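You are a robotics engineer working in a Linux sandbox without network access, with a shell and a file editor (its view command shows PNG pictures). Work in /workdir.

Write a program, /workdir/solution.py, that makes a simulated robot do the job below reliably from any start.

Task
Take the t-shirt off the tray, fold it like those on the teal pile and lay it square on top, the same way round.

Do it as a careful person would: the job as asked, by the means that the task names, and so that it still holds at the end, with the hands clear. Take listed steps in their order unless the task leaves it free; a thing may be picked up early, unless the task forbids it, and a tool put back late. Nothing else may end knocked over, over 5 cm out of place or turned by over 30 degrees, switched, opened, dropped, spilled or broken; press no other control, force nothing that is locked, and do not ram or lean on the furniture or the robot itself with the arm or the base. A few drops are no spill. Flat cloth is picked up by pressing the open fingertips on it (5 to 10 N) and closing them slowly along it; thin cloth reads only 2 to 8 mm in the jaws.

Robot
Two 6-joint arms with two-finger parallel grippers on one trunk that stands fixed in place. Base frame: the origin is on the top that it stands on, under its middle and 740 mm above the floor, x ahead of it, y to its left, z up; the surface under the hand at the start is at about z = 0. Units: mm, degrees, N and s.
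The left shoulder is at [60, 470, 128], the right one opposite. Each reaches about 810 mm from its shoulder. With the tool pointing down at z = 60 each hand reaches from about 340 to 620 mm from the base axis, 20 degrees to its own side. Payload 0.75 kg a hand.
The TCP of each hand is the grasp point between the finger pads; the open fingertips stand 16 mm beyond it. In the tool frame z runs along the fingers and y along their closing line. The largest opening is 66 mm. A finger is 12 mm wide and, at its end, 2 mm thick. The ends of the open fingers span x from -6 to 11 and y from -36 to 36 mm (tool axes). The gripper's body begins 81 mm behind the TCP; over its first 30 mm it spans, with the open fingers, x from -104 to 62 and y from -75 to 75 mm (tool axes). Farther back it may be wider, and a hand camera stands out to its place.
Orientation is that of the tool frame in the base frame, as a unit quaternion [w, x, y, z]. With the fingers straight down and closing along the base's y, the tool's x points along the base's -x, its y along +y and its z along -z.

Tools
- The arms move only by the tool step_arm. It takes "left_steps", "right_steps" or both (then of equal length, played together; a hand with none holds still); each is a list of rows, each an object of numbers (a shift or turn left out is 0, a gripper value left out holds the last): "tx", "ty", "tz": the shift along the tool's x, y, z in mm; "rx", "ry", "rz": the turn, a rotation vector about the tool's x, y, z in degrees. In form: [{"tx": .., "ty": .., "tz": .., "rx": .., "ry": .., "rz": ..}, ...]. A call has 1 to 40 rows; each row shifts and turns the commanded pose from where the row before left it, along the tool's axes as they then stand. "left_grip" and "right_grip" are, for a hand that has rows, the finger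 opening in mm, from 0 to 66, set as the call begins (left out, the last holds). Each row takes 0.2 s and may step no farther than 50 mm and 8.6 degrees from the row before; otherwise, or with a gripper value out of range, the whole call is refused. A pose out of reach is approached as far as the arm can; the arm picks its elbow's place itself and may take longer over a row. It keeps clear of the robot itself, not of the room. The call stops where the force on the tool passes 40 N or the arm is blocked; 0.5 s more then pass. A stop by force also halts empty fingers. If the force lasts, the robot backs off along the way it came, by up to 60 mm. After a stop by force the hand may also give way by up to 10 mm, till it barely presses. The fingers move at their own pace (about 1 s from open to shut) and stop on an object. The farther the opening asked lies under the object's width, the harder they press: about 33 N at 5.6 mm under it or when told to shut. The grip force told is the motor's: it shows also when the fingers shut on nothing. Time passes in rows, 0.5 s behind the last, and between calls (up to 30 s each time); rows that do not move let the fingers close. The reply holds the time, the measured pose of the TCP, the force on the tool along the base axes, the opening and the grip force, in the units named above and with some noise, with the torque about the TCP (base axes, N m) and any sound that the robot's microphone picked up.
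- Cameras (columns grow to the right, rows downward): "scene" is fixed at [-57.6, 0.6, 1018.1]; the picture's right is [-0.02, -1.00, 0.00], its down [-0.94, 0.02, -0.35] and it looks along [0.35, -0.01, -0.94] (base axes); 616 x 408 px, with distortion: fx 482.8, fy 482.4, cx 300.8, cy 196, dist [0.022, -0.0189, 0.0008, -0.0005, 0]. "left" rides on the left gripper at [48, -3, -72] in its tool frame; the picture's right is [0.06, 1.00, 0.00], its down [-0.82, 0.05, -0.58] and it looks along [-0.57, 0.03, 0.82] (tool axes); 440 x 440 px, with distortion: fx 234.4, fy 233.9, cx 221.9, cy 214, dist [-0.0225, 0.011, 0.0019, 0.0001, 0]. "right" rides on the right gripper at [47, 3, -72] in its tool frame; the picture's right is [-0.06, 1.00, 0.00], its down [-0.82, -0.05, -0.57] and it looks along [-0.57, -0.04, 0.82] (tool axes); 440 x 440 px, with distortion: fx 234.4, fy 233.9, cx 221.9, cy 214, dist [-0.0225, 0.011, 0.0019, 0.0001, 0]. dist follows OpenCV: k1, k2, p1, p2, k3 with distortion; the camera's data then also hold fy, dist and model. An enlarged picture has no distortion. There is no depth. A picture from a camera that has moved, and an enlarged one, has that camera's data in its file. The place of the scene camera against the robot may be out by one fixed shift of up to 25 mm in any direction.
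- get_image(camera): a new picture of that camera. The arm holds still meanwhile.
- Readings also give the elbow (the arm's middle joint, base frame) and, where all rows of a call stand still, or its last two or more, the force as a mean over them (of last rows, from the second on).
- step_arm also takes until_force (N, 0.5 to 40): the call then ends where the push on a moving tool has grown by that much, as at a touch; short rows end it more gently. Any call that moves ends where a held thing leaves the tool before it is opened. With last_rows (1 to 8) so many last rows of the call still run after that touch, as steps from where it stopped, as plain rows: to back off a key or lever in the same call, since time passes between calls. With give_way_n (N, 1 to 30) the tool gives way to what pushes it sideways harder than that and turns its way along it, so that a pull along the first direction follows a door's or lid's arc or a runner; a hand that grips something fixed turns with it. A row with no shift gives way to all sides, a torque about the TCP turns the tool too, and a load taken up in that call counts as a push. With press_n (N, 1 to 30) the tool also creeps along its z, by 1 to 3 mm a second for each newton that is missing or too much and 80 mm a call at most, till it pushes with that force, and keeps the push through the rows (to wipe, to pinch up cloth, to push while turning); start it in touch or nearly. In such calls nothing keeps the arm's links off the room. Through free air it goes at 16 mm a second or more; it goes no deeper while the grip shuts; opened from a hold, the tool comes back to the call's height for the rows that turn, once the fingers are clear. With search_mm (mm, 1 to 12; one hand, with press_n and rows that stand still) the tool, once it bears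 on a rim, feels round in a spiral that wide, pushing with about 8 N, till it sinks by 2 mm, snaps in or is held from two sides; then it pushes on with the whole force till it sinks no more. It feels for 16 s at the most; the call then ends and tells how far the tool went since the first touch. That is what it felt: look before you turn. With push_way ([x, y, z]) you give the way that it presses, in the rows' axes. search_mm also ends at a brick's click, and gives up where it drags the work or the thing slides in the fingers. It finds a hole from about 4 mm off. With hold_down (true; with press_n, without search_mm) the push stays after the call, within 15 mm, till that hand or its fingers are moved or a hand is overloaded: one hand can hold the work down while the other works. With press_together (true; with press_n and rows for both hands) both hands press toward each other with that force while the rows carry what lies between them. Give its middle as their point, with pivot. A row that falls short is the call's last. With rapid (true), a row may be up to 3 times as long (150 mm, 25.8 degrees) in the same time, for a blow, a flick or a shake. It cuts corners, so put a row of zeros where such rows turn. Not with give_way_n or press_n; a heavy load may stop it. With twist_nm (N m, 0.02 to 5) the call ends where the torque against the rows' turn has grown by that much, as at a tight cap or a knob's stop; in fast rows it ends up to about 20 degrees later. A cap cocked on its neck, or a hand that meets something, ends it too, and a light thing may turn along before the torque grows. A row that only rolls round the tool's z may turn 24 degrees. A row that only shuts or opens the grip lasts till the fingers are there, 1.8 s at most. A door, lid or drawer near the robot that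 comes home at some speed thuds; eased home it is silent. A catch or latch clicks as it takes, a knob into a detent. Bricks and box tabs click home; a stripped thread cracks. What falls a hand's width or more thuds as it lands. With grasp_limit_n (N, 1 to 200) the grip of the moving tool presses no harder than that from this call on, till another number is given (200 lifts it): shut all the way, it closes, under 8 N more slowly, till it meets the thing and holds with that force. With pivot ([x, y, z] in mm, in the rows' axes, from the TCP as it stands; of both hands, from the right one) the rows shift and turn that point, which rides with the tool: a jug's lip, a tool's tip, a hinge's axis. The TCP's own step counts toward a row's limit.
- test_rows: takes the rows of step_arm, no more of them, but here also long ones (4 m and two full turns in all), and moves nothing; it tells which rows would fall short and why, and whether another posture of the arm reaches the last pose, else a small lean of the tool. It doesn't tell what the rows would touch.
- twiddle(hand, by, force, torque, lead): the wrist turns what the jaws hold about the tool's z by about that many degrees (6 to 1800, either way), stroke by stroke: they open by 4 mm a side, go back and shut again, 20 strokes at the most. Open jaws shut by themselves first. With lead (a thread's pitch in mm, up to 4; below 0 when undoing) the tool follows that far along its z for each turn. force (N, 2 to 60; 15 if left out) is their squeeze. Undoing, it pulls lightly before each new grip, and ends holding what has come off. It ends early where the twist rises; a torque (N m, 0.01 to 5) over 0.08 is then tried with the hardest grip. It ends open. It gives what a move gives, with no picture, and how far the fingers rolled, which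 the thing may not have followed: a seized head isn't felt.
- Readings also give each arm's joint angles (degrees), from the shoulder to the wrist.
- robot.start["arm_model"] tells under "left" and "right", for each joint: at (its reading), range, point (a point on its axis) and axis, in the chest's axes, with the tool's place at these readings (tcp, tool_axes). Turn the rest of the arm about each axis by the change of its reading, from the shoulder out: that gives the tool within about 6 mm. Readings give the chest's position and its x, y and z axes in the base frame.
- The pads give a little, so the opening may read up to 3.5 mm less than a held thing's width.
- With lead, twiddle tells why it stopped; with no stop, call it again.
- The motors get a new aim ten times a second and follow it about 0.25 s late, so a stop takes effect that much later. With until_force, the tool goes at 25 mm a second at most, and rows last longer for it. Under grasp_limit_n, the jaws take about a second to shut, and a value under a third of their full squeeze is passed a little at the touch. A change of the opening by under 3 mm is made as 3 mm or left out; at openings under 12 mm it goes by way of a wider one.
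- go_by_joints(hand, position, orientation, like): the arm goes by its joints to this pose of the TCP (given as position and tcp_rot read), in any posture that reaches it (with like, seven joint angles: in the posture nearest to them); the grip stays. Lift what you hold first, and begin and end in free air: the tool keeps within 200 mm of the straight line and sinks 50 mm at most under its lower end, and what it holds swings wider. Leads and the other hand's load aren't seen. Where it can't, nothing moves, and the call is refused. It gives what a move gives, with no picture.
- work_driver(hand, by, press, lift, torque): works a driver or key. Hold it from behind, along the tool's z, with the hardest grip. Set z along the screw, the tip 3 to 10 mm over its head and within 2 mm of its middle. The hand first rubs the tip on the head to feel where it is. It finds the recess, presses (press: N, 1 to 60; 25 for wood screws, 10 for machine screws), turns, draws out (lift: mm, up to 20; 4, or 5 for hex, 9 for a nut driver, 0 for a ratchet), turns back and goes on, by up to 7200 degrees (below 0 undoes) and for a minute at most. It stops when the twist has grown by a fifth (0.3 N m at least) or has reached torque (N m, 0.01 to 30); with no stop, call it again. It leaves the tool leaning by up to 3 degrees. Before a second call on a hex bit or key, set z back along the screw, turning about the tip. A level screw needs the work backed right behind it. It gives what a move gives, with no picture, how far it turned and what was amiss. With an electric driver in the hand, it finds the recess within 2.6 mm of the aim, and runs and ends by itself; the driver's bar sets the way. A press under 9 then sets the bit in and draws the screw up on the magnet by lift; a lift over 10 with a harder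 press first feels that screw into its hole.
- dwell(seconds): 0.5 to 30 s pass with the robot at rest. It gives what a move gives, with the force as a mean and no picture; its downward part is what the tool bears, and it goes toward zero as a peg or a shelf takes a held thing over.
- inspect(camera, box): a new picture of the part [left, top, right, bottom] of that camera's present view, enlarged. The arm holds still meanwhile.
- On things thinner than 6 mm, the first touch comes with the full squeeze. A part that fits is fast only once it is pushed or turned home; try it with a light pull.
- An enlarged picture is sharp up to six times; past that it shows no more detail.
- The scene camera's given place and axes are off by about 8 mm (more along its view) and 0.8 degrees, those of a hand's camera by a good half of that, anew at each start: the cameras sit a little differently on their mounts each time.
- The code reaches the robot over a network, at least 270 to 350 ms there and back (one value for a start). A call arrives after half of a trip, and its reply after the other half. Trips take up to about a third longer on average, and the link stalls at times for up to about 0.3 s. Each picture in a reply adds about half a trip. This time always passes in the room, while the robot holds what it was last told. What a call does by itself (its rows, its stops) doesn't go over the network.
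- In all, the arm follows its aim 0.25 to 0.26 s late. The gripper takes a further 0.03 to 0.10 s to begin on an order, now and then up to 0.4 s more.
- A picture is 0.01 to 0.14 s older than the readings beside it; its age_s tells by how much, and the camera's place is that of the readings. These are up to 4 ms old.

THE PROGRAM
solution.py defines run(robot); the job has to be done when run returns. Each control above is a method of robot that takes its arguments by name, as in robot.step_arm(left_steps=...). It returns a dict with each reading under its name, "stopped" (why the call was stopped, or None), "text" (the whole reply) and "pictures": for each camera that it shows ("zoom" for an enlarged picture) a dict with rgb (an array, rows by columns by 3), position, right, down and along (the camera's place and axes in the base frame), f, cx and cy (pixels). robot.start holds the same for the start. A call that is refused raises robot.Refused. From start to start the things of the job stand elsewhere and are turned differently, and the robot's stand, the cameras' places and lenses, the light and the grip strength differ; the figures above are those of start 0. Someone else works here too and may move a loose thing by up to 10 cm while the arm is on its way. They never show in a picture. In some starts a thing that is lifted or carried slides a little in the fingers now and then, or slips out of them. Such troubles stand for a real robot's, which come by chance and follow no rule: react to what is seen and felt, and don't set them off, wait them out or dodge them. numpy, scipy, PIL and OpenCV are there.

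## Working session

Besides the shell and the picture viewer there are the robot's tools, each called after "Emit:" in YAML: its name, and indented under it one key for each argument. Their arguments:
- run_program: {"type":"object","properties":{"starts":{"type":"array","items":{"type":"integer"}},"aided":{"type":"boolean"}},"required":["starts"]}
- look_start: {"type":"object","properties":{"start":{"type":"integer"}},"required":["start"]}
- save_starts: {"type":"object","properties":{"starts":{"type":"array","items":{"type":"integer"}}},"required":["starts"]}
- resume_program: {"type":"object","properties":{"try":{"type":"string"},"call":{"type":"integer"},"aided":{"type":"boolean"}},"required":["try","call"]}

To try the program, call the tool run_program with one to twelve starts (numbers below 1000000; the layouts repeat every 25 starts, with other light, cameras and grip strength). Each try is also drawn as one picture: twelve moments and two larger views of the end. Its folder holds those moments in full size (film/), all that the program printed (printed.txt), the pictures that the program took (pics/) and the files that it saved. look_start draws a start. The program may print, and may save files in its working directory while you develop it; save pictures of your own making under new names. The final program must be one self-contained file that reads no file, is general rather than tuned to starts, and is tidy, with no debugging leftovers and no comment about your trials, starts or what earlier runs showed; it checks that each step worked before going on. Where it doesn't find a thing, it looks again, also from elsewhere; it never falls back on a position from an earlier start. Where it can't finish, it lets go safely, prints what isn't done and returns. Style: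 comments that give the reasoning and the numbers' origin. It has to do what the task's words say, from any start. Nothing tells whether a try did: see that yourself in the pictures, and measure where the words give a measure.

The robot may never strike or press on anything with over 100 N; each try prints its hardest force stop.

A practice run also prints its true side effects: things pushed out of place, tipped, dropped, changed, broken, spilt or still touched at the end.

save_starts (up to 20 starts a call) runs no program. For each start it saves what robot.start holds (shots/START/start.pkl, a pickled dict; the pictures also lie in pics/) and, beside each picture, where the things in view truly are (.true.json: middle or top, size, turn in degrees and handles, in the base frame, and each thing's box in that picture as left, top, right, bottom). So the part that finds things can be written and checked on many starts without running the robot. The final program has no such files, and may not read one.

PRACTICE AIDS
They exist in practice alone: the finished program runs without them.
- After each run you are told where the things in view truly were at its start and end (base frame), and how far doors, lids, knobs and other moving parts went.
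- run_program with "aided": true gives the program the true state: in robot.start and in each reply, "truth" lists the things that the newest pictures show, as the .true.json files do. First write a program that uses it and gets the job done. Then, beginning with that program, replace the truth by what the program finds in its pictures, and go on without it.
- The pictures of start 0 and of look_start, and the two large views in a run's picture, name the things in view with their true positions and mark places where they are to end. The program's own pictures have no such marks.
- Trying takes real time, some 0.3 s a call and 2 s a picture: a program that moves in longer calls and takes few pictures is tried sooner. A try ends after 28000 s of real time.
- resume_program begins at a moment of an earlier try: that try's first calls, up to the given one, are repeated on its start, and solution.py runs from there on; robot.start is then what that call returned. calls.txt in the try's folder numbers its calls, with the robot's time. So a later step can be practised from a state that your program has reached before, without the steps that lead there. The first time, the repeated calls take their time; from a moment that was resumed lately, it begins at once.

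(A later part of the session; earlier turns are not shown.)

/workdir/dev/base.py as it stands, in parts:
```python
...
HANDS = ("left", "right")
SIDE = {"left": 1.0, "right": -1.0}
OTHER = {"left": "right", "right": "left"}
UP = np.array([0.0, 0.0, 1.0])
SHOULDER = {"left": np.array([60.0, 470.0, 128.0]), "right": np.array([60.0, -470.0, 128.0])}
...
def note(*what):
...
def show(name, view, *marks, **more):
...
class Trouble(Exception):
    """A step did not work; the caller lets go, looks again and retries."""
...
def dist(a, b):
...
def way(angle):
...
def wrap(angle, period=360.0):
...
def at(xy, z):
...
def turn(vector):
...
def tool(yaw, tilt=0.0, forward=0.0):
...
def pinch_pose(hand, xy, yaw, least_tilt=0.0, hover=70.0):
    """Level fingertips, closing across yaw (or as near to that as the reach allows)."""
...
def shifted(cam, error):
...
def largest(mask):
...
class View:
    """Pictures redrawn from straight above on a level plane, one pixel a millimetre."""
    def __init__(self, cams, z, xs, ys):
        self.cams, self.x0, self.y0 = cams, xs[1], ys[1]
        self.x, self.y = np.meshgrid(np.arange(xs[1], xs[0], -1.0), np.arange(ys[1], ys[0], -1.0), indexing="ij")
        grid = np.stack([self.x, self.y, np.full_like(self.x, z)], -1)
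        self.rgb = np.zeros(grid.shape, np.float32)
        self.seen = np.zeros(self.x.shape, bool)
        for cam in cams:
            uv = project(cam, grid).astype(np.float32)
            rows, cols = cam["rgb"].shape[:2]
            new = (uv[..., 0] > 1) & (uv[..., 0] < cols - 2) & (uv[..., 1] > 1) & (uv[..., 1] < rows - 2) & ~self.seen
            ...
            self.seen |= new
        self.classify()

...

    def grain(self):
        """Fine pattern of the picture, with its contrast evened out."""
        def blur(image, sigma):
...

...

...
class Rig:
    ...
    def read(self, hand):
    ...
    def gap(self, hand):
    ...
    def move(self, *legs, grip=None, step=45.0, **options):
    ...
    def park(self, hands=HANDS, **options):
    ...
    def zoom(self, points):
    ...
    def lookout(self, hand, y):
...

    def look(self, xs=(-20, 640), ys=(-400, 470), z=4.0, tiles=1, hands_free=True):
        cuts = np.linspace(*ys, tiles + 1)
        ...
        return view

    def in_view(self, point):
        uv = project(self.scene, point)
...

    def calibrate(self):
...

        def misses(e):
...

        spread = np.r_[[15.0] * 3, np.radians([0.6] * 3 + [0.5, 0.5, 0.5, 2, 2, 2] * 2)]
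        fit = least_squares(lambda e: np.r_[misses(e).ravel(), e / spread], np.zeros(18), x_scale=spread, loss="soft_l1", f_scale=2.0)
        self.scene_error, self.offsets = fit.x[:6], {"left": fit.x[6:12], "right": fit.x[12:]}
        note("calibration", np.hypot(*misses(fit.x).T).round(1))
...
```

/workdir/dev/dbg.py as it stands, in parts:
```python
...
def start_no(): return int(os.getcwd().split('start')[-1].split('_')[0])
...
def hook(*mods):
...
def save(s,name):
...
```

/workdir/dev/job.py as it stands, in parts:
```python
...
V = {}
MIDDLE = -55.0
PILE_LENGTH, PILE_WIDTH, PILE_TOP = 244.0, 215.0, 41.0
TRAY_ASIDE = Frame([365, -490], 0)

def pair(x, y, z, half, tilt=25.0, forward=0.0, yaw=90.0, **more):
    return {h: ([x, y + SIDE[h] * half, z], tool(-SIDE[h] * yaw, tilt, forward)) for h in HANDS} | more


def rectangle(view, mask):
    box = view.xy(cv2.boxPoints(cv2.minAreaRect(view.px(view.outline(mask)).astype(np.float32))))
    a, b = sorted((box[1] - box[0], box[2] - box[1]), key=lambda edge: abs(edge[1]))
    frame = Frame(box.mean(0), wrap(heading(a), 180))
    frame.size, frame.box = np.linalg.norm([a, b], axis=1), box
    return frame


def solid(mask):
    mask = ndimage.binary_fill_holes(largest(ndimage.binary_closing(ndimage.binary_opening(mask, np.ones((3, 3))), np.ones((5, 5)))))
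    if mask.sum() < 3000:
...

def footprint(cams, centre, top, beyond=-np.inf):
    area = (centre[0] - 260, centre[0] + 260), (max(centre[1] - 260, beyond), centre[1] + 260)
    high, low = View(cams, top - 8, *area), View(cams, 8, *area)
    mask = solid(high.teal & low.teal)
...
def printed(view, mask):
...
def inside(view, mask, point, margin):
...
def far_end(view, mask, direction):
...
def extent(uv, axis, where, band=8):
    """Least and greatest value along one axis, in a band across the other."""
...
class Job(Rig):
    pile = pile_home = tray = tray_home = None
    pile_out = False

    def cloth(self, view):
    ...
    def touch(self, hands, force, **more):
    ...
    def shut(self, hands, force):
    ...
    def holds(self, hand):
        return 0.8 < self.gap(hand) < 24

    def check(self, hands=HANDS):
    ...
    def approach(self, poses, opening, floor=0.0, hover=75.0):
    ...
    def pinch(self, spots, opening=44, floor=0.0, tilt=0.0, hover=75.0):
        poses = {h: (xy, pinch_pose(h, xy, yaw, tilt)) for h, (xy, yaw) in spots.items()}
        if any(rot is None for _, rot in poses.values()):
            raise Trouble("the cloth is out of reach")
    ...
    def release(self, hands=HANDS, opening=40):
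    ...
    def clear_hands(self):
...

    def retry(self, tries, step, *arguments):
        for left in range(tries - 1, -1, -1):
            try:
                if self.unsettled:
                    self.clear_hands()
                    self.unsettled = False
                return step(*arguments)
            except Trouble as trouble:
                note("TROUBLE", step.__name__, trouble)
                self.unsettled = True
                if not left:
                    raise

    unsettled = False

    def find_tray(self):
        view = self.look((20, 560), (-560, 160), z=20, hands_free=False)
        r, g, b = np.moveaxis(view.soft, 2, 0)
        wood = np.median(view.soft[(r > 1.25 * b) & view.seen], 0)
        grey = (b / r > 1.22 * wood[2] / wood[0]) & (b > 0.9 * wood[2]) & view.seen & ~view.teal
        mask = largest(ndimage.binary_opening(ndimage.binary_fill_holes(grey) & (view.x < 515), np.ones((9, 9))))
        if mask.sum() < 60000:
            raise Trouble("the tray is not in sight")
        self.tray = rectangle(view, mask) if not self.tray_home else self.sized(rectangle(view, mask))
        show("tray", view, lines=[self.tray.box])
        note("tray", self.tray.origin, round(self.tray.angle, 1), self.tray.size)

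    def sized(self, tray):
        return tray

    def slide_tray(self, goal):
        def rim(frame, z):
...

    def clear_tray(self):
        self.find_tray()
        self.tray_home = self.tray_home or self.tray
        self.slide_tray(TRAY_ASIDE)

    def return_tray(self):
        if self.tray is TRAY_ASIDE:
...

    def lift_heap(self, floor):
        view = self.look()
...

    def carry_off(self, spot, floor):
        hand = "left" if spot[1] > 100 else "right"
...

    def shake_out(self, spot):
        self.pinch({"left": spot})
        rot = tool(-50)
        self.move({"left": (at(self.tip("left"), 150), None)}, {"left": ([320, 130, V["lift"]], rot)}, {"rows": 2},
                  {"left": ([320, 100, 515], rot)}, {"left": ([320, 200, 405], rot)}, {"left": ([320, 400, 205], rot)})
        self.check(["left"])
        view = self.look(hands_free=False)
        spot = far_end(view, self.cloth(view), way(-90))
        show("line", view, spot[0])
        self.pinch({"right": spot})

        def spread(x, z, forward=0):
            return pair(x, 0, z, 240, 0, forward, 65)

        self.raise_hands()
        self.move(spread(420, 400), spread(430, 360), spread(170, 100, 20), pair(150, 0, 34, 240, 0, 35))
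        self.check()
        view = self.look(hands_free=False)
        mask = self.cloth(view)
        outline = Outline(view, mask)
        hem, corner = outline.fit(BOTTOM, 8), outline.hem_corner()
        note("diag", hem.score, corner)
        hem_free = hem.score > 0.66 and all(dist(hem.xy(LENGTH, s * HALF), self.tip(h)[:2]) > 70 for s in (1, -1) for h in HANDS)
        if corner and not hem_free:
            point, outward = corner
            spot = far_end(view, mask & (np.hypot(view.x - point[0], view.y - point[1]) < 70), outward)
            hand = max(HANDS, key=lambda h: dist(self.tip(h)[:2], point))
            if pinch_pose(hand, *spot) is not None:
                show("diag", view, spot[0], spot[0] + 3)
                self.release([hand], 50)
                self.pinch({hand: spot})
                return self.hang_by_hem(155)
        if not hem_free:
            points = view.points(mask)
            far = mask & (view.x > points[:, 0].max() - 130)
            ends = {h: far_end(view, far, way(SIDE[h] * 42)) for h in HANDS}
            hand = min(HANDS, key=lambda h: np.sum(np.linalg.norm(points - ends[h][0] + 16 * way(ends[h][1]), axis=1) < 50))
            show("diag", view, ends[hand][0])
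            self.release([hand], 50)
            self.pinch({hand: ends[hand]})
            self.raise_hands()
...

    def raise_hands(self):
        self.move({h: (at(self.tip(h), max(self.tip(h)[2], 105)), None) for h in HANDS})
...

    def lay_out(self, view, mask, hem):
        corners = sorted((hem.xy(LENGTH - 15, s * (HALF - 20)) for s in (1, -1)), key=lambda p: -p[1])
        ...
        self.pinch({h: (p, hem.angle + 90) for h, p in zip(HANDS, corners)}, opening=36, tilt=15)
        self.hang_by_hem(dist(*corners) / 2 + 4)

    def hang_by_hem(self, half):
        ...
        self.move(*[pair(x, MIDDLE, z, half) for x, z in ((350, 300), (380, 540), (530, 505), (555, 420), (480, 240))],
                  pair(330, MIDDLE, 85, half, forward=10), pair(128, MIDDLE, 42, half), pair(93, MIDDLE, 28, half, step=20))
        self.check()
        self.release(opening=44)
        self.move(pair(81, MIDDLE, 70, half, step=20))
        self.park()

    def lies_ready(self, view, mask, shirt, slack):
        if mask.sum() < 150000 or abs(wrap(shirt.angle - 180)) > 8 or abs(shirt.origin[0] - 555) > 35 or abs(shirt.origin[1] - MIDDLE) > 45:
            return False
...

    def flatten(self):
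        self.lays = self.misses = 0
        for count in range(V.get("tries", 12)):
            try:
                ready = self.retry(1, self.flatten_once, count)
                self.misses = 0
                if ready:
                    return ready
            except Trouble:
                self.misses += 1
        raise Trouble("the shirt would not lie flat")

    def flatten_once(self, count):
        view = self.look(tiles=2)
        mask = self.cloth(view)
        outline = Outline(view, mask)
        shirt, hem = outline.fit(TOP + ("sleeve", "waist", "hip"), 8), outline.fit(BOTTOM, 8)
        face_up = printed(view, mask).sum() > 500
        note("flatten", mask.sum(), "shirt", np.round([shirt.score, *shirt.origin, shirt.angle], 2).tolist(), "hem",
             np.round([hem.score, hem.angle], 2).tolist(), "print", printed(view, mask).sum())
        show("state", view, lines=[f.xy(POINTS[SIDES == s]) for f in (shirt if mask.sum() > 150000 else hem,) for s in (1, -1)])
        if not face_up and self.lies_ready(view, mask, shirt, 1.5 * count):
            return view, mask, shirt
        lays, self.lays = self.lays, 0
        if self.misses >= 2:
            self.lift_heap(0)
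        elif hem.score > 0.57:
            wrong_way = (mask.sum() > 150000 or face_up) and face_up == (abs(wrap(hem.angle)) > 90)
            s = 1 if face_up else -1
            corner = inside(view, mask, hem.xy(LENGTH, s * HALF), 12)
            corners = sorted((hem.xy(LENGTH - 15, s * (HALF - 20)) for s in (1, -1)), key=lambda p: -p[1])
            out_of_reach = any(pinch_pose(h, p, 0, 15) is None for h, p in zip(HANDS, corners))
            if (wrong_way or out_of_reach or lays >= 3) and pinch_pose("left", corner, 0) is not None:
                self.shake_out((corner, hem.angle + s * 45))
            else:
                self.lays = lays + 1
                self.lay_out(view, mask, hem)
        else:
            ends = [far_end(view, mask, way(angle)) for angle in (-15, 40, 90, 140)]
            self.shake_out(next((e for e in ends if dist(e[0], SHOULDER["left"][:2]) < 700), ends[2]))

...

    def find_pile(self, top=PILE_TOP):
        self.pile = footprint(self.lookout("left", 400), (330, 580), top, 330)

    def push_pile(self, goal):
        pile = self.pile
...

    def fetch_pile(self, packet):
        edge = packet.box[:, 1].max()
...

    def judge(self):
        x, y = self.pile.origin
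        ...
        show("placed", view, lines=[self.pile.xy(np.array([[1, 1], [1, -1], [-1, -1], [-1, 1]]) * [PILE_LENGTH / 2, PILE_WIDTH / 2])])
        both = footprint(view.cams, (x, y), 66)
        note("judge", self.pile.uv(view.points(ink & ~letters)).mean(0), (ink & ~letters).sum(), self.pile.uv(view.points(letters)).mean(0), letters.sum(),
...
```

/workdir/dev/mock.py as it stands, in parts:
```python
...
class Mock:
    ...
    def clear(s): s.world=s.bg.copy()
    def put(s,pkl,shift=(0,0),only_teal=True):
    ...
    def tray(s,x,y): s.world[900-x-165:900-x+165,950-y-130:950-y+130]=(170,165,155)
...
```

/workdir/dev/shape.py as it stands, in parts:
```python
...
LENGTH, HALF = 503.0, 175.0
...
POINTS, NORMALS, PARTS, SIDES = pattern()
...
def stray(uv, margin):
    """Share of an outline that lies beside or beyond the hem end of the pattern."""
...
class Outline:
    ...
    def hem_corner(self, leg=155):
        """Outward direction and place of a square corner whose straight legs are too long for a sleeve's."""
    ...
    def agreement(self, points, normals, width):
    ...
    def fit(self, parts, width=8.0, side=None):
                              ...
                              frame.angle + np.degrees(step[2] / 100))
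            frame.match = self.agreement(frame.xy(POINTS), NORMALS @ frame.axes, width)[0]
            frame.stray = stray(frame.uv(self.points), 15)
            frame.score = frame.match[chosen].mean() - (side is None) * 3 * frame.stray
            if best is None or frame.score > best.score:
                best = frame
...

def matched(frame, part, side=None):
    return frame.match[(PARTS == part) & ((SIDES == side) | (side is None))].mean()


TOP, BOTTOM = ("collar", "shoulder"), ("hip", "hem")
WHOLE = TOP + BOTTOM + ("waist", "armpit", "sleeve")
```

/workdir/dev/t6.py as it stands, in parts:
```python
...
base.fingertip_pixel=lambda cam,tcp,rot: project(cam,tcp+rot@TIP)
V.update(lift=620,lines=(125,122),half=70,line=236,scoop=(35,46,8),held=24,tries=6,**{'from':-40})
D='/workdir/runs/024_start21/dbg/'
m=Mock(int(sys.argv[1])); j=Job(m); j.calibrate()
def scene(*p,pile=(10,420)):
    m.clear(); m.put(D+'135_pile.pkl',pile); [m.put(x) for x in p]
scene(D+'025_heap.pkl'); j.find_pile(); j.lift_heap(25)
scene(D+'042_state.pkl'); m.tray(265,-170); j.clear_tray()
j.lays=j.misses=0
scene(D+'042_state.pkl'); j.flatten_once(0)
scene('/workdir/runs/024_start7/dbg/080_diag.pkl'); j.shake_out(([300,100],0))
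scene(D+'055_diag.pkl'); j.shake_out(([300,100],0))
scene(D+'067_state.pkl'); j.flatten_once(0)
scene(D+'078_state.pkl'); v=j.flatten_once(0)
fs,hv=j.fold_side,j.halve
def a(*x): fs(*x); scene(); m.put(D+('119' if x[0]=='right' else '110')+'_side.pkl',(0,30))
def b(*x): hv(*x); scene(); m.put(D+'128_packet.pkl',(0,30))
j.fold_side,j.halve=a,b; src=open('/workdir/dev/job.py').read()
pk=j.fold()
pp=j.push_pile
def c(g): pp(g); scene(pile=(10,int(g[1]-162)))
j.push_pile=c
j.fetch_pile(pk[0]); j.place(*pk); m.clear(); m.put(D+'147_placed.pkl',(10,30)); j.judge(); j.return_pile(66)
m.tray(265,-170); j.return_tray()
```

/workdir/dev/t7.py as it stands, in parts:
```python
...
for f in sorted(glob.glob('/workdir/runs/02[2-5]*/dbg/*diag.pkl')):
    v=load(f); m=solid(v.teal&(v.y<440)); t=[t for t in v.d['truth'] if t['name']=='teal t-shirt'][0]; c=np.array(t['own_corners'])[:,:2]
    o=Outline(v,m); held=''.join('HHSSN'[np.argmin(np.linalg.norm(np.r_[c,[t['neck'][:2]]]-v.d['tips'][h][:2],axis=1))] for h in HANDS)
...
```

View /workdir/v.png

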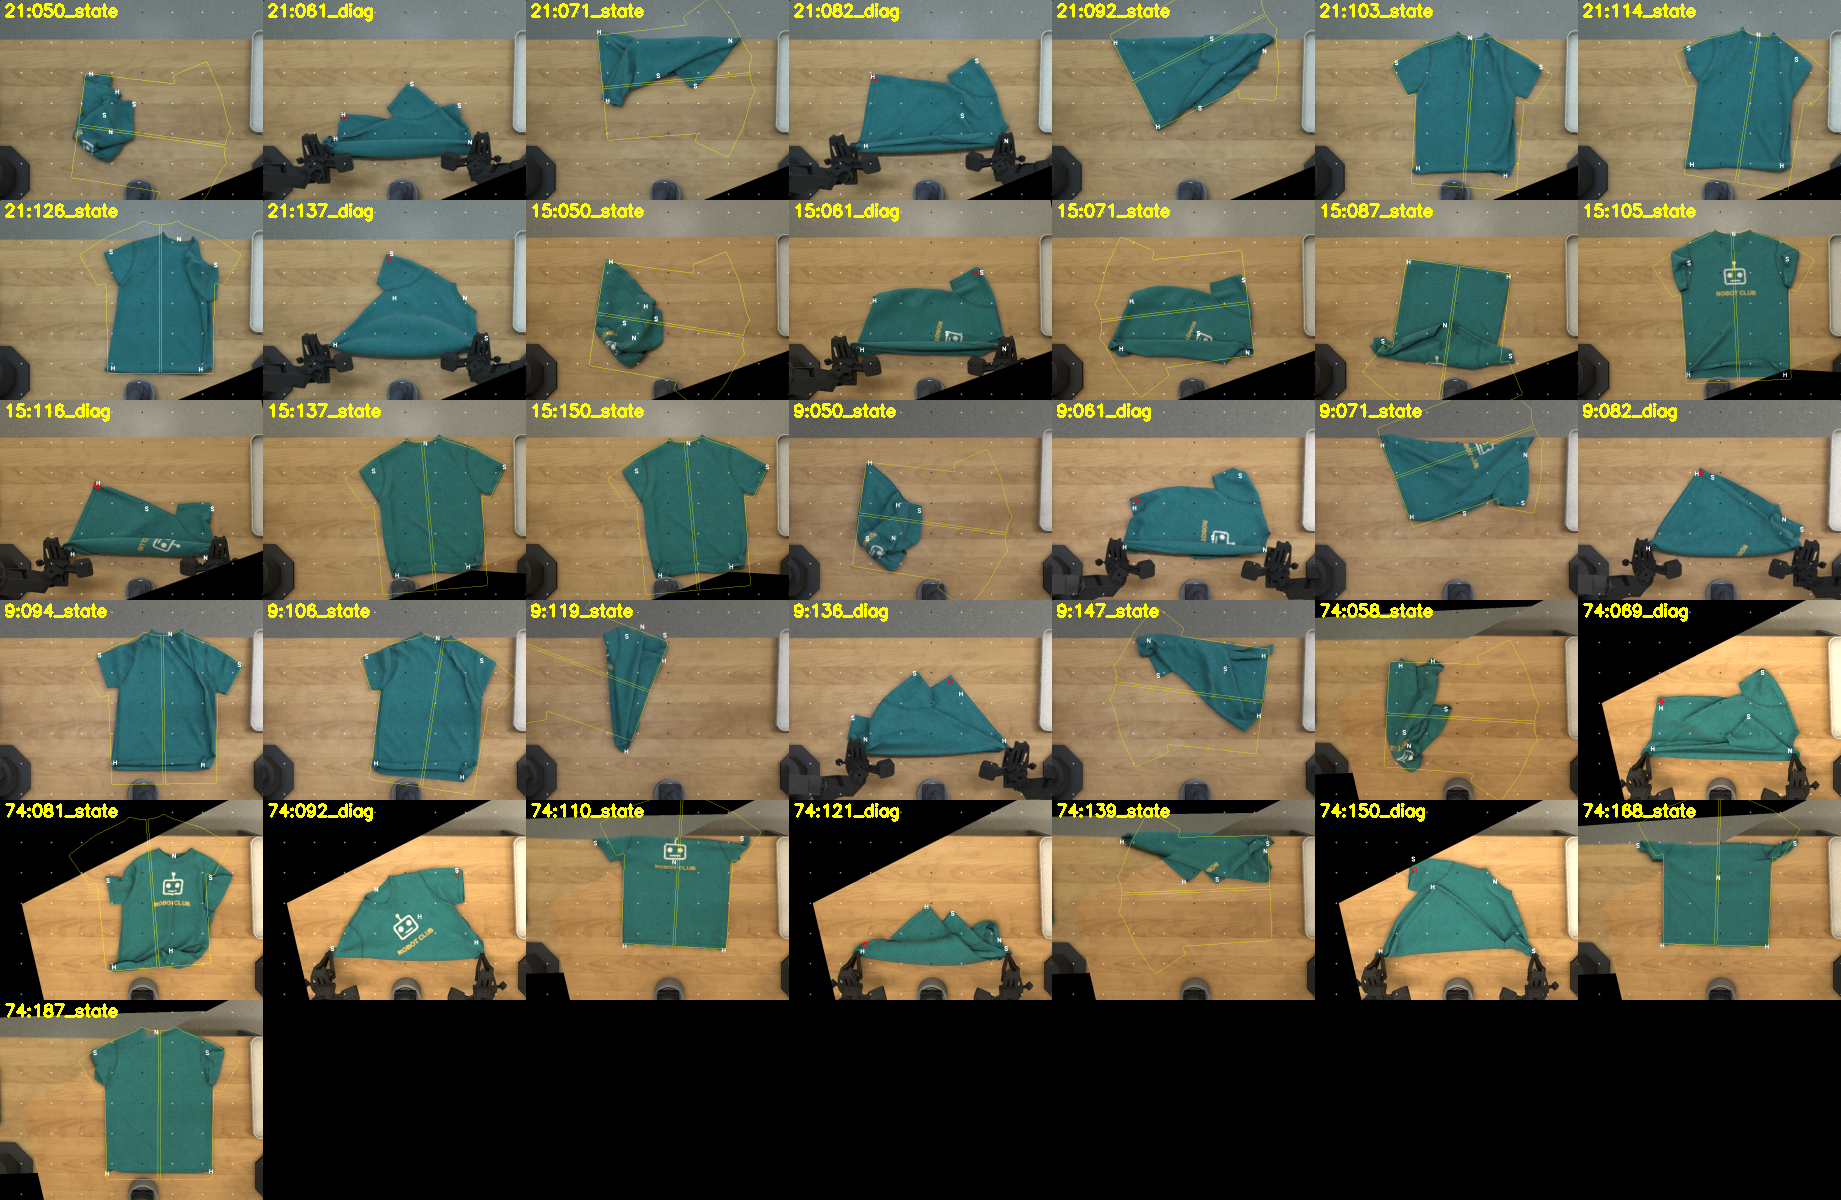

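```bash
cd /workdir; cp dev/base.py dev/base_025.py; python3 - <<'E'
s=open('dev/base.py').read()
a=s.index('    def look(self'); b=s.index('    def in_view(self')
s=s[:a]+'''    def look(self, xs=(-20, 640), ys=(-400, 470), z=4.0, tiles=1, spare=HANDS):
        cuts = np.linspace(*ys, tiles + 1)
        cams = [self.zoom([[x, y, z] for x in xs for y in part]) for part in zip(cuts, cuts[1:])]
        view = View([shifted(cam, self.scene_error) for cam in cams if cam], z, xs, ys)
        hidden = view.hidden_side()
        if hidden in spare:
            view = View(view.cams + self.lookout(hidden, SIDE[hidden] * 210), z, xs, ys)
        elif spare and view.teal.sum() < 5000:
            view = View(view.cams + self.lookout(spare[0], SIDE[spare[0]] * 40), z, xs, ys)
        return view

'''+s[b:]
s=s.replace('''    def grain(self):''','''    def hidden_side(self):
        """The side on which cloth runs out of the pictures, if it does."""
        cut = self.y[self.teal & ndimage.binary_dilation(~self.seen, iterations=3)]
        if np.sum(cut > -120) > 30 or self.teal.sum() < 5000:
            return "left"
        return "right" if len(cut) > 30 else None

    def grain(self):''')
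s=s.replace('''        fit = least_squares(lambda e: np.r_[misses(e).ravel(), e / spread], np.zeros(18), x_scale=spread, loss="soft_l1", f_scale=2.0)
''','''        while True:
            if len(seen) < 5:
                raise Trouble("the scene camera does not see the fingertips")
            fit = least_squares(lambda e: np.r_[misses(e).ravel(), e / spread], np.zeros(18), x_scale=spread, loss="soft_l1", f_scale=2.0)
            left_over = np.hypot(*misses(fit.x).T)
            if left_over.max() < 4:
                break
            del seen[np.argmax(left_over)]
''')
s=s.replace('''        self.cams, self.x0, self.y0 = cams, xs[1], ys[1]''','''        self.cams, self.x0, self.y0 = cams, xs[1], ys[1]''')
open('dev/base.py','w').write(s)

s=open('dev/shape.py').read()
s=s.replace('''def matched(frame, part, side=None):
    return frame.match[(PARTS == part) & ((SIDES == side) | (side is None))].mean()


TOP, BOTTOM = ("collar", "shoulder"), ("hip", "hem")
WHOLE = TOP + BOTTOM + ("waist", "armpit", "sleeve")
''','''BODY = ("collar", "shoulder", "sleeve", "waist", "hip")
SLEEVE = ("shoulder", "sleeve", "armpit")
BOTTOM = ("hip", "hem")
''')
s=s.replace('''            frame.match = self.agreement(frame.xy(POINTS), NORMALS @ frame.axes, width)[0]
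            frame.stray = stray(frame.uv(self.points), 15)
            frame.score = frame.match[chosen].mean() - (side is None) * 3 * frame.stray
''','''            frame.side = side
            frame.score = (self.agreement(frame.xy(points), normals @ frame.axes, width)[0].mean()
                           - (side is None) * 3 * stray(frame.uv(self.points), 15))
''')
open('dev/shape.py','w').write(s)

s=open('dev/job.py').read()
def cut(s,a,b,new):
    i=s.index(a); j=s.index(b) if b else len(s); return s[:i]+new+s[j:]
s=cut(s,'def pair(','def rectangle(','''def pair(x, y, z, half, tilt=25.0, forward=0.0, yaw=90.0, **more):
    return {h: ([x, y + SIDE[h] * half, z], tool(-SIDE[h] * yaw, tilt, forward)) for h in HANDS} | more


def spread(x, z, half=240.0, forward=0.0):
    return pair(x, 0, z, half, 0, forward, 65)


def free_of_pole(hand, xy):
    own_side = SIDE[hand] * xy[1]
    return np.array([np.clip(xy[0], 98 if own_side < -20 else 88 if own_side < 130 else 50, 512), xy[1]])


''')
s=s.replace('''        poses = {h: (xy, pinch_pose(h, xy, yaw, tilt)) for h, (xy, yaw) in spots.items()}
''','''        poses = {h: (free_of_pole(h, xy), pinch_pose(h, xy, yaw, tilt)) for h, (xy, yaw) in spots.items()}
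''')
s=s.replace('return 0.8 < self.gap(hand) < 24','return 0.7 < self.gap(hand) < 24')
s=cut(s,'    def retry(self','    def slide_tray(','''    def retry(self, tries, step, *arguments):
        for attempt in range(tries):
            try:
                if self.unsettled:
                    self.clear_hands()
                    self.unsettled = False
                self.attempt = attempt
                return step(*arguments)
            except Trouble as trouble:
                note("TROUBLE", step.__name__, trouble)
                self.unsettled = True
                if attempt == tries - 1:
                    raise

    def find_tray(self):
        view = self.look((20, 560), (-560, 160), z=20, spare=())
        r, g, b = np.moveaxis(view.soft, 2, 0)
        wood = np.median(view.soft[(r > 1.25 * b) & view.seen], 0)
        grey = (b / r > 1.22 * wood[2] / wood[0]) & (b > 0.9 * wood[2]) & view.seen & ~view.teal
        mask = largest(ndimage.binary_opening(ndimage.binary_fill_holes(grey) & (view.x < 515), np.ones((9, 9))))
        if mask.sum() < 60000:
            raise Trouble("the tray is not in sight")
        self.tray = rectangle(view, mask)
        show("tray", view, lines=[self.tray.box])
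        note("tray", self.tray.origin, round(self.tray.angle, 1), self.tray.size)
        if np.all(np.abs(self.tray.uv(view.points(view.teal))) < self.tray.size / 2, 1).sum() > 4000:
            raise Trouble("the shirt is still on the tray")

''')
s=s.replace('    pile_out = False\n','    pile_out = unsettled = False\n',1)
s=cut(s,'    def clear_tray(','    def return_tray(','''    def clear_tray(self):
        self.find_tray()
        self.tray_home = self.tray_home or self.tray
        self.slide_tray(TRAY_ASIDE)

''')
s=cut(s,'    def lift_heap(','    def carry_off(','''    def unload_tray(self):
        self.lift_heap(25)
        self.find_tray()

    def lift_heap(self, floor):
        view = self.look()
        mask = self.cloth(view)
        centre = inside(view, mask, view.points(mask).mean(0) - [15, 0], 25)
        show("heap", view, centre)
        self.carry_off(centre, floor)

''')
s=cut(s,'    def shake_out(','    def raise_hands(','''    def shake_out(self, spot):
        self.pinch({"left": spot})
        rot = tool(-50)
        y = 130 if self.in_view([320, 200, 0]) else 50
        self.move({"left": (at(self.tip("left"), 150), None)}, {"left": ([320, y, 560], rot)}, {"rows": 2},
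                  {"left": ([320, y - 30, 515], rot)}, {"left": ([320, y + 70, 405], rot)}, {"left": ([320, y + 270, 205], rot)})
        self.check(["left"])
        view = self.look(spare=["right"])
        spot = far_end(view, self.cloth(view), way(-90))
        show("line", view, spot[0])
        self.pinch({"right": spot})
        for _ in range(3):
            self.raise_hands()
            self.move(spread(420, 400), spread(430, 360), spread(170, 100, forward=20), pair(150, 0, 34, 240, 0, 35))
            self.check()
            held = {h: self.tip(h)[:2] for h in HANDS}
            view = self.look(spare=())
            if view.hidden_side() == "left":
                self.release(["left"], 50)
                view = self.look(spare=["left"])
            mask = self.cloth(view)
            hand, spot, grip = self.next_grip(view, mask, held)
            note("diag", hand, grip)
            show("diag", view, *([spot[0]] if spot else []))
            if hand is None:
                break
            self.release([hand], 50)
            self.pinch({h: (inside(view, mask, held[h], 12), 90) for h in HANDS if not self.holds(h)} | {hand: spot})
            if grip == "hem":
                return self.hang_by_hem(155)
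            if grip == "sleeves":
                return self.hang_by_sleeves(240)
        self.release()
        self.park()
        return "shaken"

    def next_grip(self, view, mask, held):
        outline = Outline(view, mask)
        hem, corner = outline.fit(BOTTOM), outline.hem_corner()
        sleeve = max((outline.fit(SLEEVE, side=s) for s in (1, -1)), key=lambda frame: frame.score)
        note("grip?", round(hem.score, 2), round(sleeve.score, 2), corner is not None)

        def tip_near(point, outward):
            return far_end(view, mask & (np.hypot(view.x - point[0], view.y - point[1]) < 70), outward)

        if hem.score > 0.66 and all(dist(hem.xy(LENGTH, s * HALF), xy) > 70 for s in (1, -1) for xy in held.values()):
            return None, None, None
        if sleeve.score > (0.8 if corner else 0.66):
            spot = tip_near(sleeve.xy(112, sleeve.side * 268), way(sleeve.angle + sleeve.side * 105))
            hand = "right" if sleeve.origin[1] < spot[0][1] else "left"
            hand, grip = (OTHER[hand], "sleeves") if dist(spot[0], held[hand]) > 375 else (hand, "diagonal")
            if pinch_pose(hand, *spot) is not None:
                return hand, spot, grip
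        if corner:
            spot, hand = tip_near(*corner), max(HANDS, key=lambda h: dist(held[h], corner[0]))
            if pinch_pose(hand, *spot) is not None:
                return hand, spot, "hem"
        points = view.points(mask)
        ends = {h: far_end(view, mask & (view.x > points[:, 0].max() - 130), way(SIDE[h] * 42)) for h in HANDS}
        hand = min(HANDS, key=lambda h: np.sum(np.linalg.norm(points - ends[h][0] + 16 * way(ends[h][1]), axis=1) < 50))
        return hand, ends[hand], "sleeves"

    def hang_by_sleeves(self, half):
        self.raise_hands()
        self.move(*[spread(x, z, half) for x, z in ((250, 450), (125, 430), (125, 375), (210, 270), (440, 70), (505, 32))])
        self.release()
        self.park()
        return "sleeves"

    def lay_by_sleeves(self, view, mask, shirt):
        top = mask & (shirt.uv(np.stack([view.x, view.y], -1))[..., 0] < 170)
        spots = {h: far_end(view, top, way(shirt.angle - SIDE[h] * 105)) for h in HANDS}
        self.pinch(spots)
        return self.hang_by_sleeves(min(240, dist(spots["left"][0], spots["right"][0]) / 2 - 8))

''')
s=s.replace('''    def lay_out(self, view, mask, hem):''','''    def lay_by_hem(self, view, mask, hem):''').replace('        self.hang_by_hem(dist(*corners) / 2 + 4)','        return self.hang_by_hem(dist(*corners) / 2 + 4)')
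s=s.replace('''pair(128, MIDDLE, 42, half), pair(93, MIDDLE, 28, half, step=20))''','''pair(134, MIDDLE, 42, half), pair(100, MIDDLE, 28, half, step=20))''').replace('''        self.move(pair(81, MIDDLE, 70, half, step=20))
        self.park()
''','''        self.move(pair(88, MIDDLE, 70, half, step=20))
        self.park()
        return "hem"
''').replace('abs(shirt.origin[0] - 555) > 35','abs(shirt.origin[0] - 560) > 30')
s=cut(s,'    def flatten(self','    def find_pile(','''    def flatten(self):
        done = []
        for count in range(V.get("tries", 14)):
            try:
                view, mask = self.retry(1, self.find_shirt)
                outline = Outline(view, mask)
                shirt, hem = outline.fit(BODY), outline.fit(BOTTOM)
                face_up = printed(view, mask).sum() > 500
                note("flatten", done, mask.sum(), "shirt", np.round([shirt.score, *shirt.origin, shirt.angle], 2).tolist(), "hem",
                     np.round([hem.score, hem.angle], 2).tolist(), "print", printed(view, mask).sum())
                show("state", view, lines=[f.xy(POINTS[SIDES == s]) for f in (shirt if mask.sum() > 135000 else hem,) for s in (1, -1)])
                if not face_up and self.lies_ready(view, mask, shirt, min(count, 10)):
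                    return shirt
                done.append(self.retry(1, self.spread_out, view, mask, shirt, hem, face_up, done))
            except Trouble:
                done.append("missed")
        raise Trouble("the shirt would not lie flat")

    def find_shirt(self):
        view = self.look(tiles=2)
        return view, self.cloth(view)

    def spread_out(self, view, mask, shirt, hem, face_up, done):
        if done[-2:] == ["missed"] * 2:
            self.lift_heap(0)
            return "moved"
        stuck = done[-4:] == ["sleeves", "hem"] * 2 or done[-3:] == ["hem"] * 3
        if done[-1:] == ["hem"] and not stuck and not face_up and mask.sum() > 135000 and abs(wrap(shirt.angle - 180)) < 25:
            return self.lay_by_sleeves(view, mask, shirt)
        if hem.score > 0.57:
            wrong_way = (mask.sum() > 150000 or face_up) and face_up == (abs(wrap(hem.angle)) > 90)
            s = 1 if face_up else -1
            corner = inside(view, mask, hem.xy(LENGTH, s * HALF), 12)
            corners = sorted((hem.xy(LENGTH - 15, s * (HALF - 20)) for s in (1, -1)), key=lambda p: -p[1])
            out_of_reach = any(pinch_pose(h, p, 0, 15) is None or p[0] > 530 for h, p in zip(HANDS, corners))
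            if not (wrong_way or out_of_reach or stuck):
                return self.lay_by_hem(view, mask, hem)
            if pinch_pose("left", corner, 0) is not None and corner[0] < 520:
                return self.shake_out((corner, hem.angle + s * 45))
        ends = [far_end(view, mask & (view.x < 525), way(angle)) for angle in (-15, 40, 90, 140)]
        return self.shake_out(next((e for e in ends if dist(e[0], SHOULDER["left"][:2]) < 700), ends[2]))

    def shirt_points(self, shirt):
        view = self.look(ys=(-400, 260))
        show("side", view)
        return shirt.uv(view.points(self.cloth(view)))

    def fold_side(self, own, shirt):
        s, cross, deeper = SIDE[own], OTHER[own], 10 * self.attempt
        uv = self.shirt_points(shirt) * [1, -s]
        sleeve = uv[(uv[:, 0] > 60) & (uv[:, 0] < 170)]
        tip = sleeve[sleeve[:, 1] > sleeve[:, 1].max() - 20 - deeper].mean(0)
        end = extent(uv, 0, 140, 15)[1]
        held = {own: tip, cross: np.array([end - 26 - deeper, extent(uv, 1, end - 25)[1] - 10 - deeper / 2])}
        if tip[1] < 175 or held[cross][1] < 135:
            raise Trouble("the side of the shirt does not lie open")
        line = dict(zip((own, cross), V["lines"]))
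        note("side", own, held)
        self.pinch({own: (shirt.xy(held[own] * [1, -s]), shirt.angle + 90), cross: (shirt.xy(held[cross] * [1, -s]), s * 115)}, opening=34, tilt=30)
        floor = {h: min(self.tip(h)[2], 12) for h in HANDS}

        def arc(share, beyond=0.0):
            leg = {}
            for h, (u, v) in held.items():
                radius = v - line[h]
                xy = free_of_pole(h, shirt.xy(u, -s * (line[h] + radius * np.cos(np.pi * share) - beyond)))
                z = floor[h] + 10 + 14 * share + 0.75 * radius * np.sin(np.pi * share)
                leg[h] = at(xy, z), tool(-s * 90, 30 * (1 - share)) if h == own else tool(s * (115 + 15 * share), 30)
            return leg

        self.move(*[arc(share) for share in np.linspace(0, 1, 7)[1:]], step=25)
        self.release(opening=30)
        self.move({own: arc(1, 45)[own]}, step=15)
        self.park()

    def halve(self, shirt):
        deeper = 10 * self.attempt
        uv = self.shirt_points(shirt)
        edges = np.array([extent(uv, 1, u) for u in (60, 150, 250, 350, 440)])
        note("strip", edges.round().tolist(), np.ptp(edges, axis=1))
        if np.abs(np.ptp(edges, axis=1) - 200).max() > V.get("strict", 45):
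            raise Trouble("the sides are not folded straight")
        at_top, at_hem, half = edges[0].mean(), edges[-1].mean(), V["half"]
        spots = {h: free_of_pole(h, shirt.xy(extent(uv, 0, at_hem - SIDE[h] * half)[1] - 16 - deeper, at_hem - SIDE[h] * half)) for h in HANDS}
        held = {h: shirt.uv(xy)[0] for h, xy in spots.items()}
        note("hem", held)
        self.pinch({h: (xy, shirt.angle + 90) for h, xy in spots.items()}, opening=36, tilt=33)
        floor = {h: min(self.tip(h)[2], 12) for h in HANDS}

        def arc(share, beyond=0.0, up=0.0):
            leg = {}
            for h in HANDS:
                radius = held[h] - V["line"]
                xy = shirt.xy(V["line"] + radius * np.cos(np.pi * share) - beyond, at_hem + (at_top - at_hem) * share - SIDE[h] * (half + 3 * share))
                leg[h] = at(xy, floor[h] + 10 + up + 12 * share + 0.8 * radius * np.sin(np.pi * share)), tool(shirt.angle + SIDE[h] * 90, 33)
            return leg

        self.move(*[arc(share) for share in np.linspace(0, 1, 9)[1:]], step=30)
        self.release(opening=30)
        self.move(arc(1, 35, 0), arc(1, 40, 60), step=15)
        self.park()

    def find_packet(self):
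        view = self.look((180, 620), (MIDDLE - 200, self.packet.box[:, 1].max() + 8 if self.pile_out else MIDDLE + 200), z=12)
        mask = solid(view.teal)
        self.packet = rectangle(view, mask)
        show("packet", view, lines=[self.packet.box])
        return view.points(mask)

    def fold(self):
        shirt = self.flatten()
        for h in HANDS:
            self.retry(2, self.fold_side, h, shirt)
        self.retry(2, self.halve, shirt)
        points = self.find_packet()
        packet, uv = self.packet, shirt.uv(points)
        note("packet", packet.origin, round(packet.angle, 1), packet.size, "fill", round(len(points) / packet.size.prod(), 2), "fold", np.array([extent(uv, 0, v)[1].round() for v in (-70, 0, 70)]),
             "edges", [extent(uv, 1, u).round().tolist() for u in (50, 130, 200)])

''')
s=cut(s,'    def find_pile(','    def push_pile(','''    def find_pile(self, top=PILE_TOP, beyond=330):
        self.pile = footprint(self.lookout("left", 400), top, beyond)

''')
s=cut(s,'def footprint(','    high, low = View','''def footprint(cams, top, beyond):
    area = (90, 560), (beyond, 840)
''')
s=cut(s,'    def fetch_pile(','    def judge(','''    def fetch_pile(self):
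        edge = self.packet.box[:, 1].max()
        self.find_pile(beyond=edge + 8)
        self.pile_home = self.pile_home or self.pile
        self.pile_out = True
        goal = np.array([self.pile.origin[0], edge + 25 + PILE_WIDTH / 2])
        self.push_pile(goal)
        self.pile = footprint(self.look((100, 540), (edge, edge + 330), PILE_TOP).cams, PILE_TOP, edge + 8)
        if dist(self.pile.origin, goal) > 40 or np.abs(self.pile.size - [PILE_LENGTH, PILE_WIDTH]).max() > 30:
            raise Trouble("the pile has not come along")

    def return_pile(self, top):
        if self.attempt:
            self.find_pile(top, 60)
        self.push_pile(self.pile_home.origin)
        self.find_pile(top, 200)
        if dist(self.pile.origin, self.pile_home.origin) > 30:
            raise Trouble("the pile is not back in its place")
        self.pile_out = False

    def lift_packet(self):
        uv = self.packet.uv(points := self.find_packet())
        uv = self.packet.uv(points)
        packet, half, tilt = self.packet, 72, 30
        middle = extent(uv, 1, 50 - packet.size[0] / 2).mean()
        poses = {}
        for h in HANDS:
            v = middle + SIDE[h] * half
            poses[h] = packet.xy(extent(uv, 0, v)[0] + 12, v), turn(UP * np.radians(packet.angle)) @ tool(-SIDE[h] * 90, tilt)
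        self.approach(poses, 44, hover=90)
        self.touch(HANDS, 3)
        self.shut(HANDS, 3)

    def place(self):
        half, tilt = 72, 30
        self.retry(2, self.lift_packet)
        x, y = (self.tip("left") + self.tip("right"))[:2] / 2
        self.move(pair(x + 15, y, 90, half + 2, tilt), pair(x + 70, y, 210, half + 2, tilt), pair(x + 70, y, 340, half + 2, tilt), step=30)
        self.check()
        length = PILE_LENGTH - V["held"]

        def over(d, height, inward=tilt, **more):
            return {h: (at(self.pile.xy(d - PILE_LENGTH / 2, SIDE[h] * (half + 2)), 10 + PILE_TOP + height),
                        tool(self.pile.angle - SIDE[h] * 90, inward + (8 if h == "right" else 0))) for h in HANDS} | more

        self.move(over(V["from"], length + 60), over(V["from"], length - 5), {"rows": 2}, step=25)
        self.check()
        self.move(over(20, length - 50), over(75, length - 95), over(140, 70), over(length - 25, 32), over(length, 20), step=15)
        self.release(opening=34)
        self.move(over(length + 40, 22), over(length + 40, 80), step=15)
        self.park()

''')
s=s.replace('''        uv = self.packet.uv(points := self.find_packet())
''','''        points = self.find_packet()
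''')
s=s.replace('both = footprint(view.cams, (x, y), 66)','both = footprint(view.cams, 66, 0)')
open('dev/job.py','w').write(s)
E
cat > solution.py <<'E'
import os,sys,traceback,json,glob; sys.path.insert(0,'/workdir/dev')
import base,shape,job,dbg
from job import *
dbg.hook(base,shape,job)
def run(robot):
    try: go(robot)
    except Exception: dbg.note(traceback.format_exc()[-500:])
def go(robot):
    k=[2,4,5,6,8,9,10,11,15,21,25,82].index(dbg.start_no())
    V.update(lines=[(134,103),(138,108)][k%2],half=62,line=[254,260][k//2%2],held=24,tries=6,**{'from':[-35,-15][k//4%2]})
    j=Job(robot); dbg.note(V); j.calibrate(); j.find_pile()
    j.retry(3,j.unload_tray); j.retry(2,j.clear_tray); dbg.save(j,'tray')
    j.fold(); dbg.save(j,'half')
    j.retry(2,j.fetch_pile); dbg.note('TP',[(t['centre'],t['yaw']) for t in j.truth if 'folded' in t['name']]); dbg.save(j,'pile')
    j.place(); j.judge()
    dbg.note('TS',[t for t in j.truth if t['name']=='teal t-shirt'],[(t['centre'],t['yaw']) for t in j.truth if 'folded' in t['name']]); dbg.save(j,'placed')
    j.retry(2,j.return_pile,66); dbg.save(j,'back')
    j.retry(2,j.return_tray)
E
cd dev; python3 - <<'E'
s=open('t6.py').read()
s=s[:s.index('scene(D+\'025_heap')]+'''scene(D+'025_heap.pkl'); j.find_pile(); j.lift_heap(25)
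scene(D+'042_state.pkl'); m.tray(265,-170); j.clear_tray()
def once(done):
    view,mask=j.find_shirt(); o=Outline(view,mask); print(j.spread_out(view,mask,o.fit(BODY),o.fit(BOTTOM),printed(view,mask).sum()>500,done))
scene(D+'042_state.pkl'); once([])
scene('/workdir/runs/025_start21/dbg/082_diag.pkl'); print(j.shake_out(([300,100],0)))
scene('/workdir/runs/024_start7/dbg/080_diag.pkl'); print(j.shake_out(([300,100],0)))
scene(D+'055_diag.pkl'); print(j.shake_out(([300,100],0)))
scene(D+'067_state.pkl'); once([])
scene(D+'078_state.pkl'); once(['hem'])
fs,hv=j.fold_side,j.halve
def a(*x): fs(*x); scene(); m.put(D+('119' if x[0]=='right' else '110')+'_side.pkl',(0,30))
def b(*x): hv(*x); scene(); m.put(D+'128_packet.pkl',(0,30))
j.fold_side,j.halve=a,b
j.fold()
pp=j.push_pile
def c(g): pp(g); scene(pile=(10,int(g[1]-162))); m.put(D+'128_packet.pkl',(0,30)) if g[1]<400 else 0
j.push_pile=c
j.fetch_pile(); j.place(); m.clear(); m.put(D+'147_placed.pkl',(10,30)); j.judge(); j.retry(1,j.return_pile,66)
m.tray(265,-170); j.return_tray()
'''
s=s.replace('lines=(125,122),half=70,line=236','lines=(134,103),half=62,line=256')
open('t6.py','w').write(s)
E
time python3 t6.py 21; grep -v '\]    ' /tmp/mock_start21/log.txt | cut -c1-170 | tail -42
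```

```text
sleeves
shaken
hem
sleeves
hem
sleeves
[26 14s 1r] calibration [0. 0. 0. 0. 0. 0. 0. 0. 0. 0. 0. 0.]
[29 15s 3r] aligned [ 1.2 -0.2  0.1] 0.71 119672
[31 16s 5r] aligned [1.1 0.2 0.3] 0.62 153083
[33 17s 7r] aligned [0.9 0.3 0.6] 0.67 139892
[34 18s 7r] footprint [309.1 586. ] 0.7 [219.1 202.1]
[42 24s 8r] tray [ 264.  -169.5] 0.0 [330. 259.]
[60 38s 11r] grip? 0.35 0.52 False
[60 38s 11r] diag right sleeves
[79 55s 13r] corner 1.5 2.3
[79 55s 13r] grip? 0.53 0.86 True
[79 55s 13r] diag right diagonal
[86 61s 14r] corner 1.5 2.3
[86 61s 14r] grip? 0.53 0.86 True
[86 61s 14r] diag right diagonal
[93 67s 15r] corner 1.5 2.3
[93 67s 15r] grip? 0.53 0.86 True
[93 67s 15r] diag right diagonal
[110 82s 17r] corner 2.2 0.1
[110 82s 17r] grip? 0.59 0.79 True
[110 82s 17r] diag right hem
[131 101s 19r] grip? 0.38 0.81 False
[131 101s 19r] diag left sleeves
[160 124s 23r] flatten [] 169716 shirt [0.56, 560.22, -50.88, 179.73] hem [0.94, -177.22] print 0
[160 124s 23r] ready? [[35.0, 491.0], [29.0, 487.0], [33.0, 478.0]] [351.1 351.1 352.1] [226.5 229.6]
[161 124s 23r] side left {'left': array([ 94.7, 214.2]), 'right': array([464.9, 167.7])}
[169 131s 24r] TROUBLE a the side of the shirt does not lie open
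[172 133s 24r] TROUBLE a the side of the shirt does not lie openTraceback (most recent call last):
  File "/workdir/dev/t6.py", line 25, in <module>
    j.fold()
    ~~~~~~^^
  File "/workdir/dev/job.py", line 442, in fold
    self.retry(2, self.fold_side, h, shirt)
    ~~~~~~~~~~^^^^^^^^^^^^^^^^^^^^^^^^^^^^^
  File "/workdir/dev/job.py", line 155, in retry
    return step(*arguments)
  File "/workdir/dev/t6.py", line 22, in a
    def a(*x): fs(*x); scene(); m.put(D+('119' if x[0]=='right' else '110')+'_side.pkl',(0,30))
               ~~^^^^
  File "/workdir/dev/job.py", line 385, in fold_side
    raise Trouble("the side of the shirt does not lie open")
base.Trouble: the side of the shirt does not lie open

real	0m25.582s
user	0m25.035s
sys	0m0.847s
```

```bash
cd /workdir/dev; python3 - <<'E'
s=open('t6.py').read()
s=s.replace("def a(*x): fs(*x); scene(); m.put(D+('119' if x[0]=='right' else '110')+'_side.pkl',(0,30))","def a(*x):\n    fs(*x)\n    if x[0]=='right': scene(); m.put(D+'119_side.pkl',(0,30))")
open('t6.py','w').write(s)
E
time python3 t6.py 25 2>&1 | tail -8; grep -v '\]    ' /tmp/mock_start21/log.txt | cut -c1-170 | tail -24
```

```text
sleeves
shaken
hem
sleeves
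hem
sleeves
[275 184s 92r] aligned [ 0.9  0.4 -0. ] 0.61 61067
[277 185s 94r] aligned [0.7 0.6 0.3] 0.57 56205
[278 186s 95r] side right {'right': array([ 95.4, 217.5]), 'left': array([451.3, 168.8])}
[286 193s 95r] strip [[-72.0, 111.0], [-88.0, 100.0], [-106.0, 94.0], [-118.0, 82.0], [-115.0, 59.0]] [184.  188.  199.9 199.9 174. ]
[286 193s 95r] hem {'left': np.float64(468.162623839006), 'right': np.float64(469.0717553428487)}
[294 200s 96r] packet [412.9 -51. ] -2.8 [247.7 207.9] fill 0.87 fold [262. 268. 269.] edges [[-73.0, 107.0], [-87.0, 103.0], [-101.0, 101.0]]
[297 201s 98r] aligned [1.  0.6 0.4] 0.53 8989
[299 202s 99r] aligned [1.1 0.4 0.1] 0.67 20417
[301 203s 101r] aligned [1.2 0.3 0. ] 0.78 20805
[302 204s 101r] footprint [307.5 584.4] 0.6 [228.1 203.2]
[311 210s 104r] aligned [ 0.9  0.2 -0.2] 0.7 45030
[313 211s 106r] aligned [0.8 0.5 0.2] 0.68 61067
[315 212s 108r] aligned [0.7 0.6 0.3] 0.77 56205
[316 213s 108r] footprint [305.7 195.5] 4.5 [227.8 213.5]
[330 223s 110r] aligned [ 0.9  0.2 -0.2] 0.85 45030
[332 224s 112r] aligned [ 0.9  0.4 -0. ] 0.81 61067
[334 225s 114r] aligned [0.7 0.6 0.3] 0.83 56205
[335 226s 115r] footprint [297.  179.5] 3.6 [252.6 220.5]
[335 226s 115r] judge [8.4 4.1] 2304 [ 38.2 -21.3] 271 [-137.8 -127.4] [118.   96.8]
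[343 232s 117r] aligned [1.  0.4 0.2] 0.81 8989
[345 233s 119r] aligned [1.1 0.3 0. ] 0.89 20417
[347 234s 121r] aligned [1.  0.5 0.3] 0.96 20805
[348 235s 121r] footprint [300.3 576.6] 1.0 [210.6 182.9]
[354 240s 122r] tray [ 265. -169.] 0.0 [330. 260.]
real	2m2.318s
user	1m58.021s
sys	0m4.101s
```

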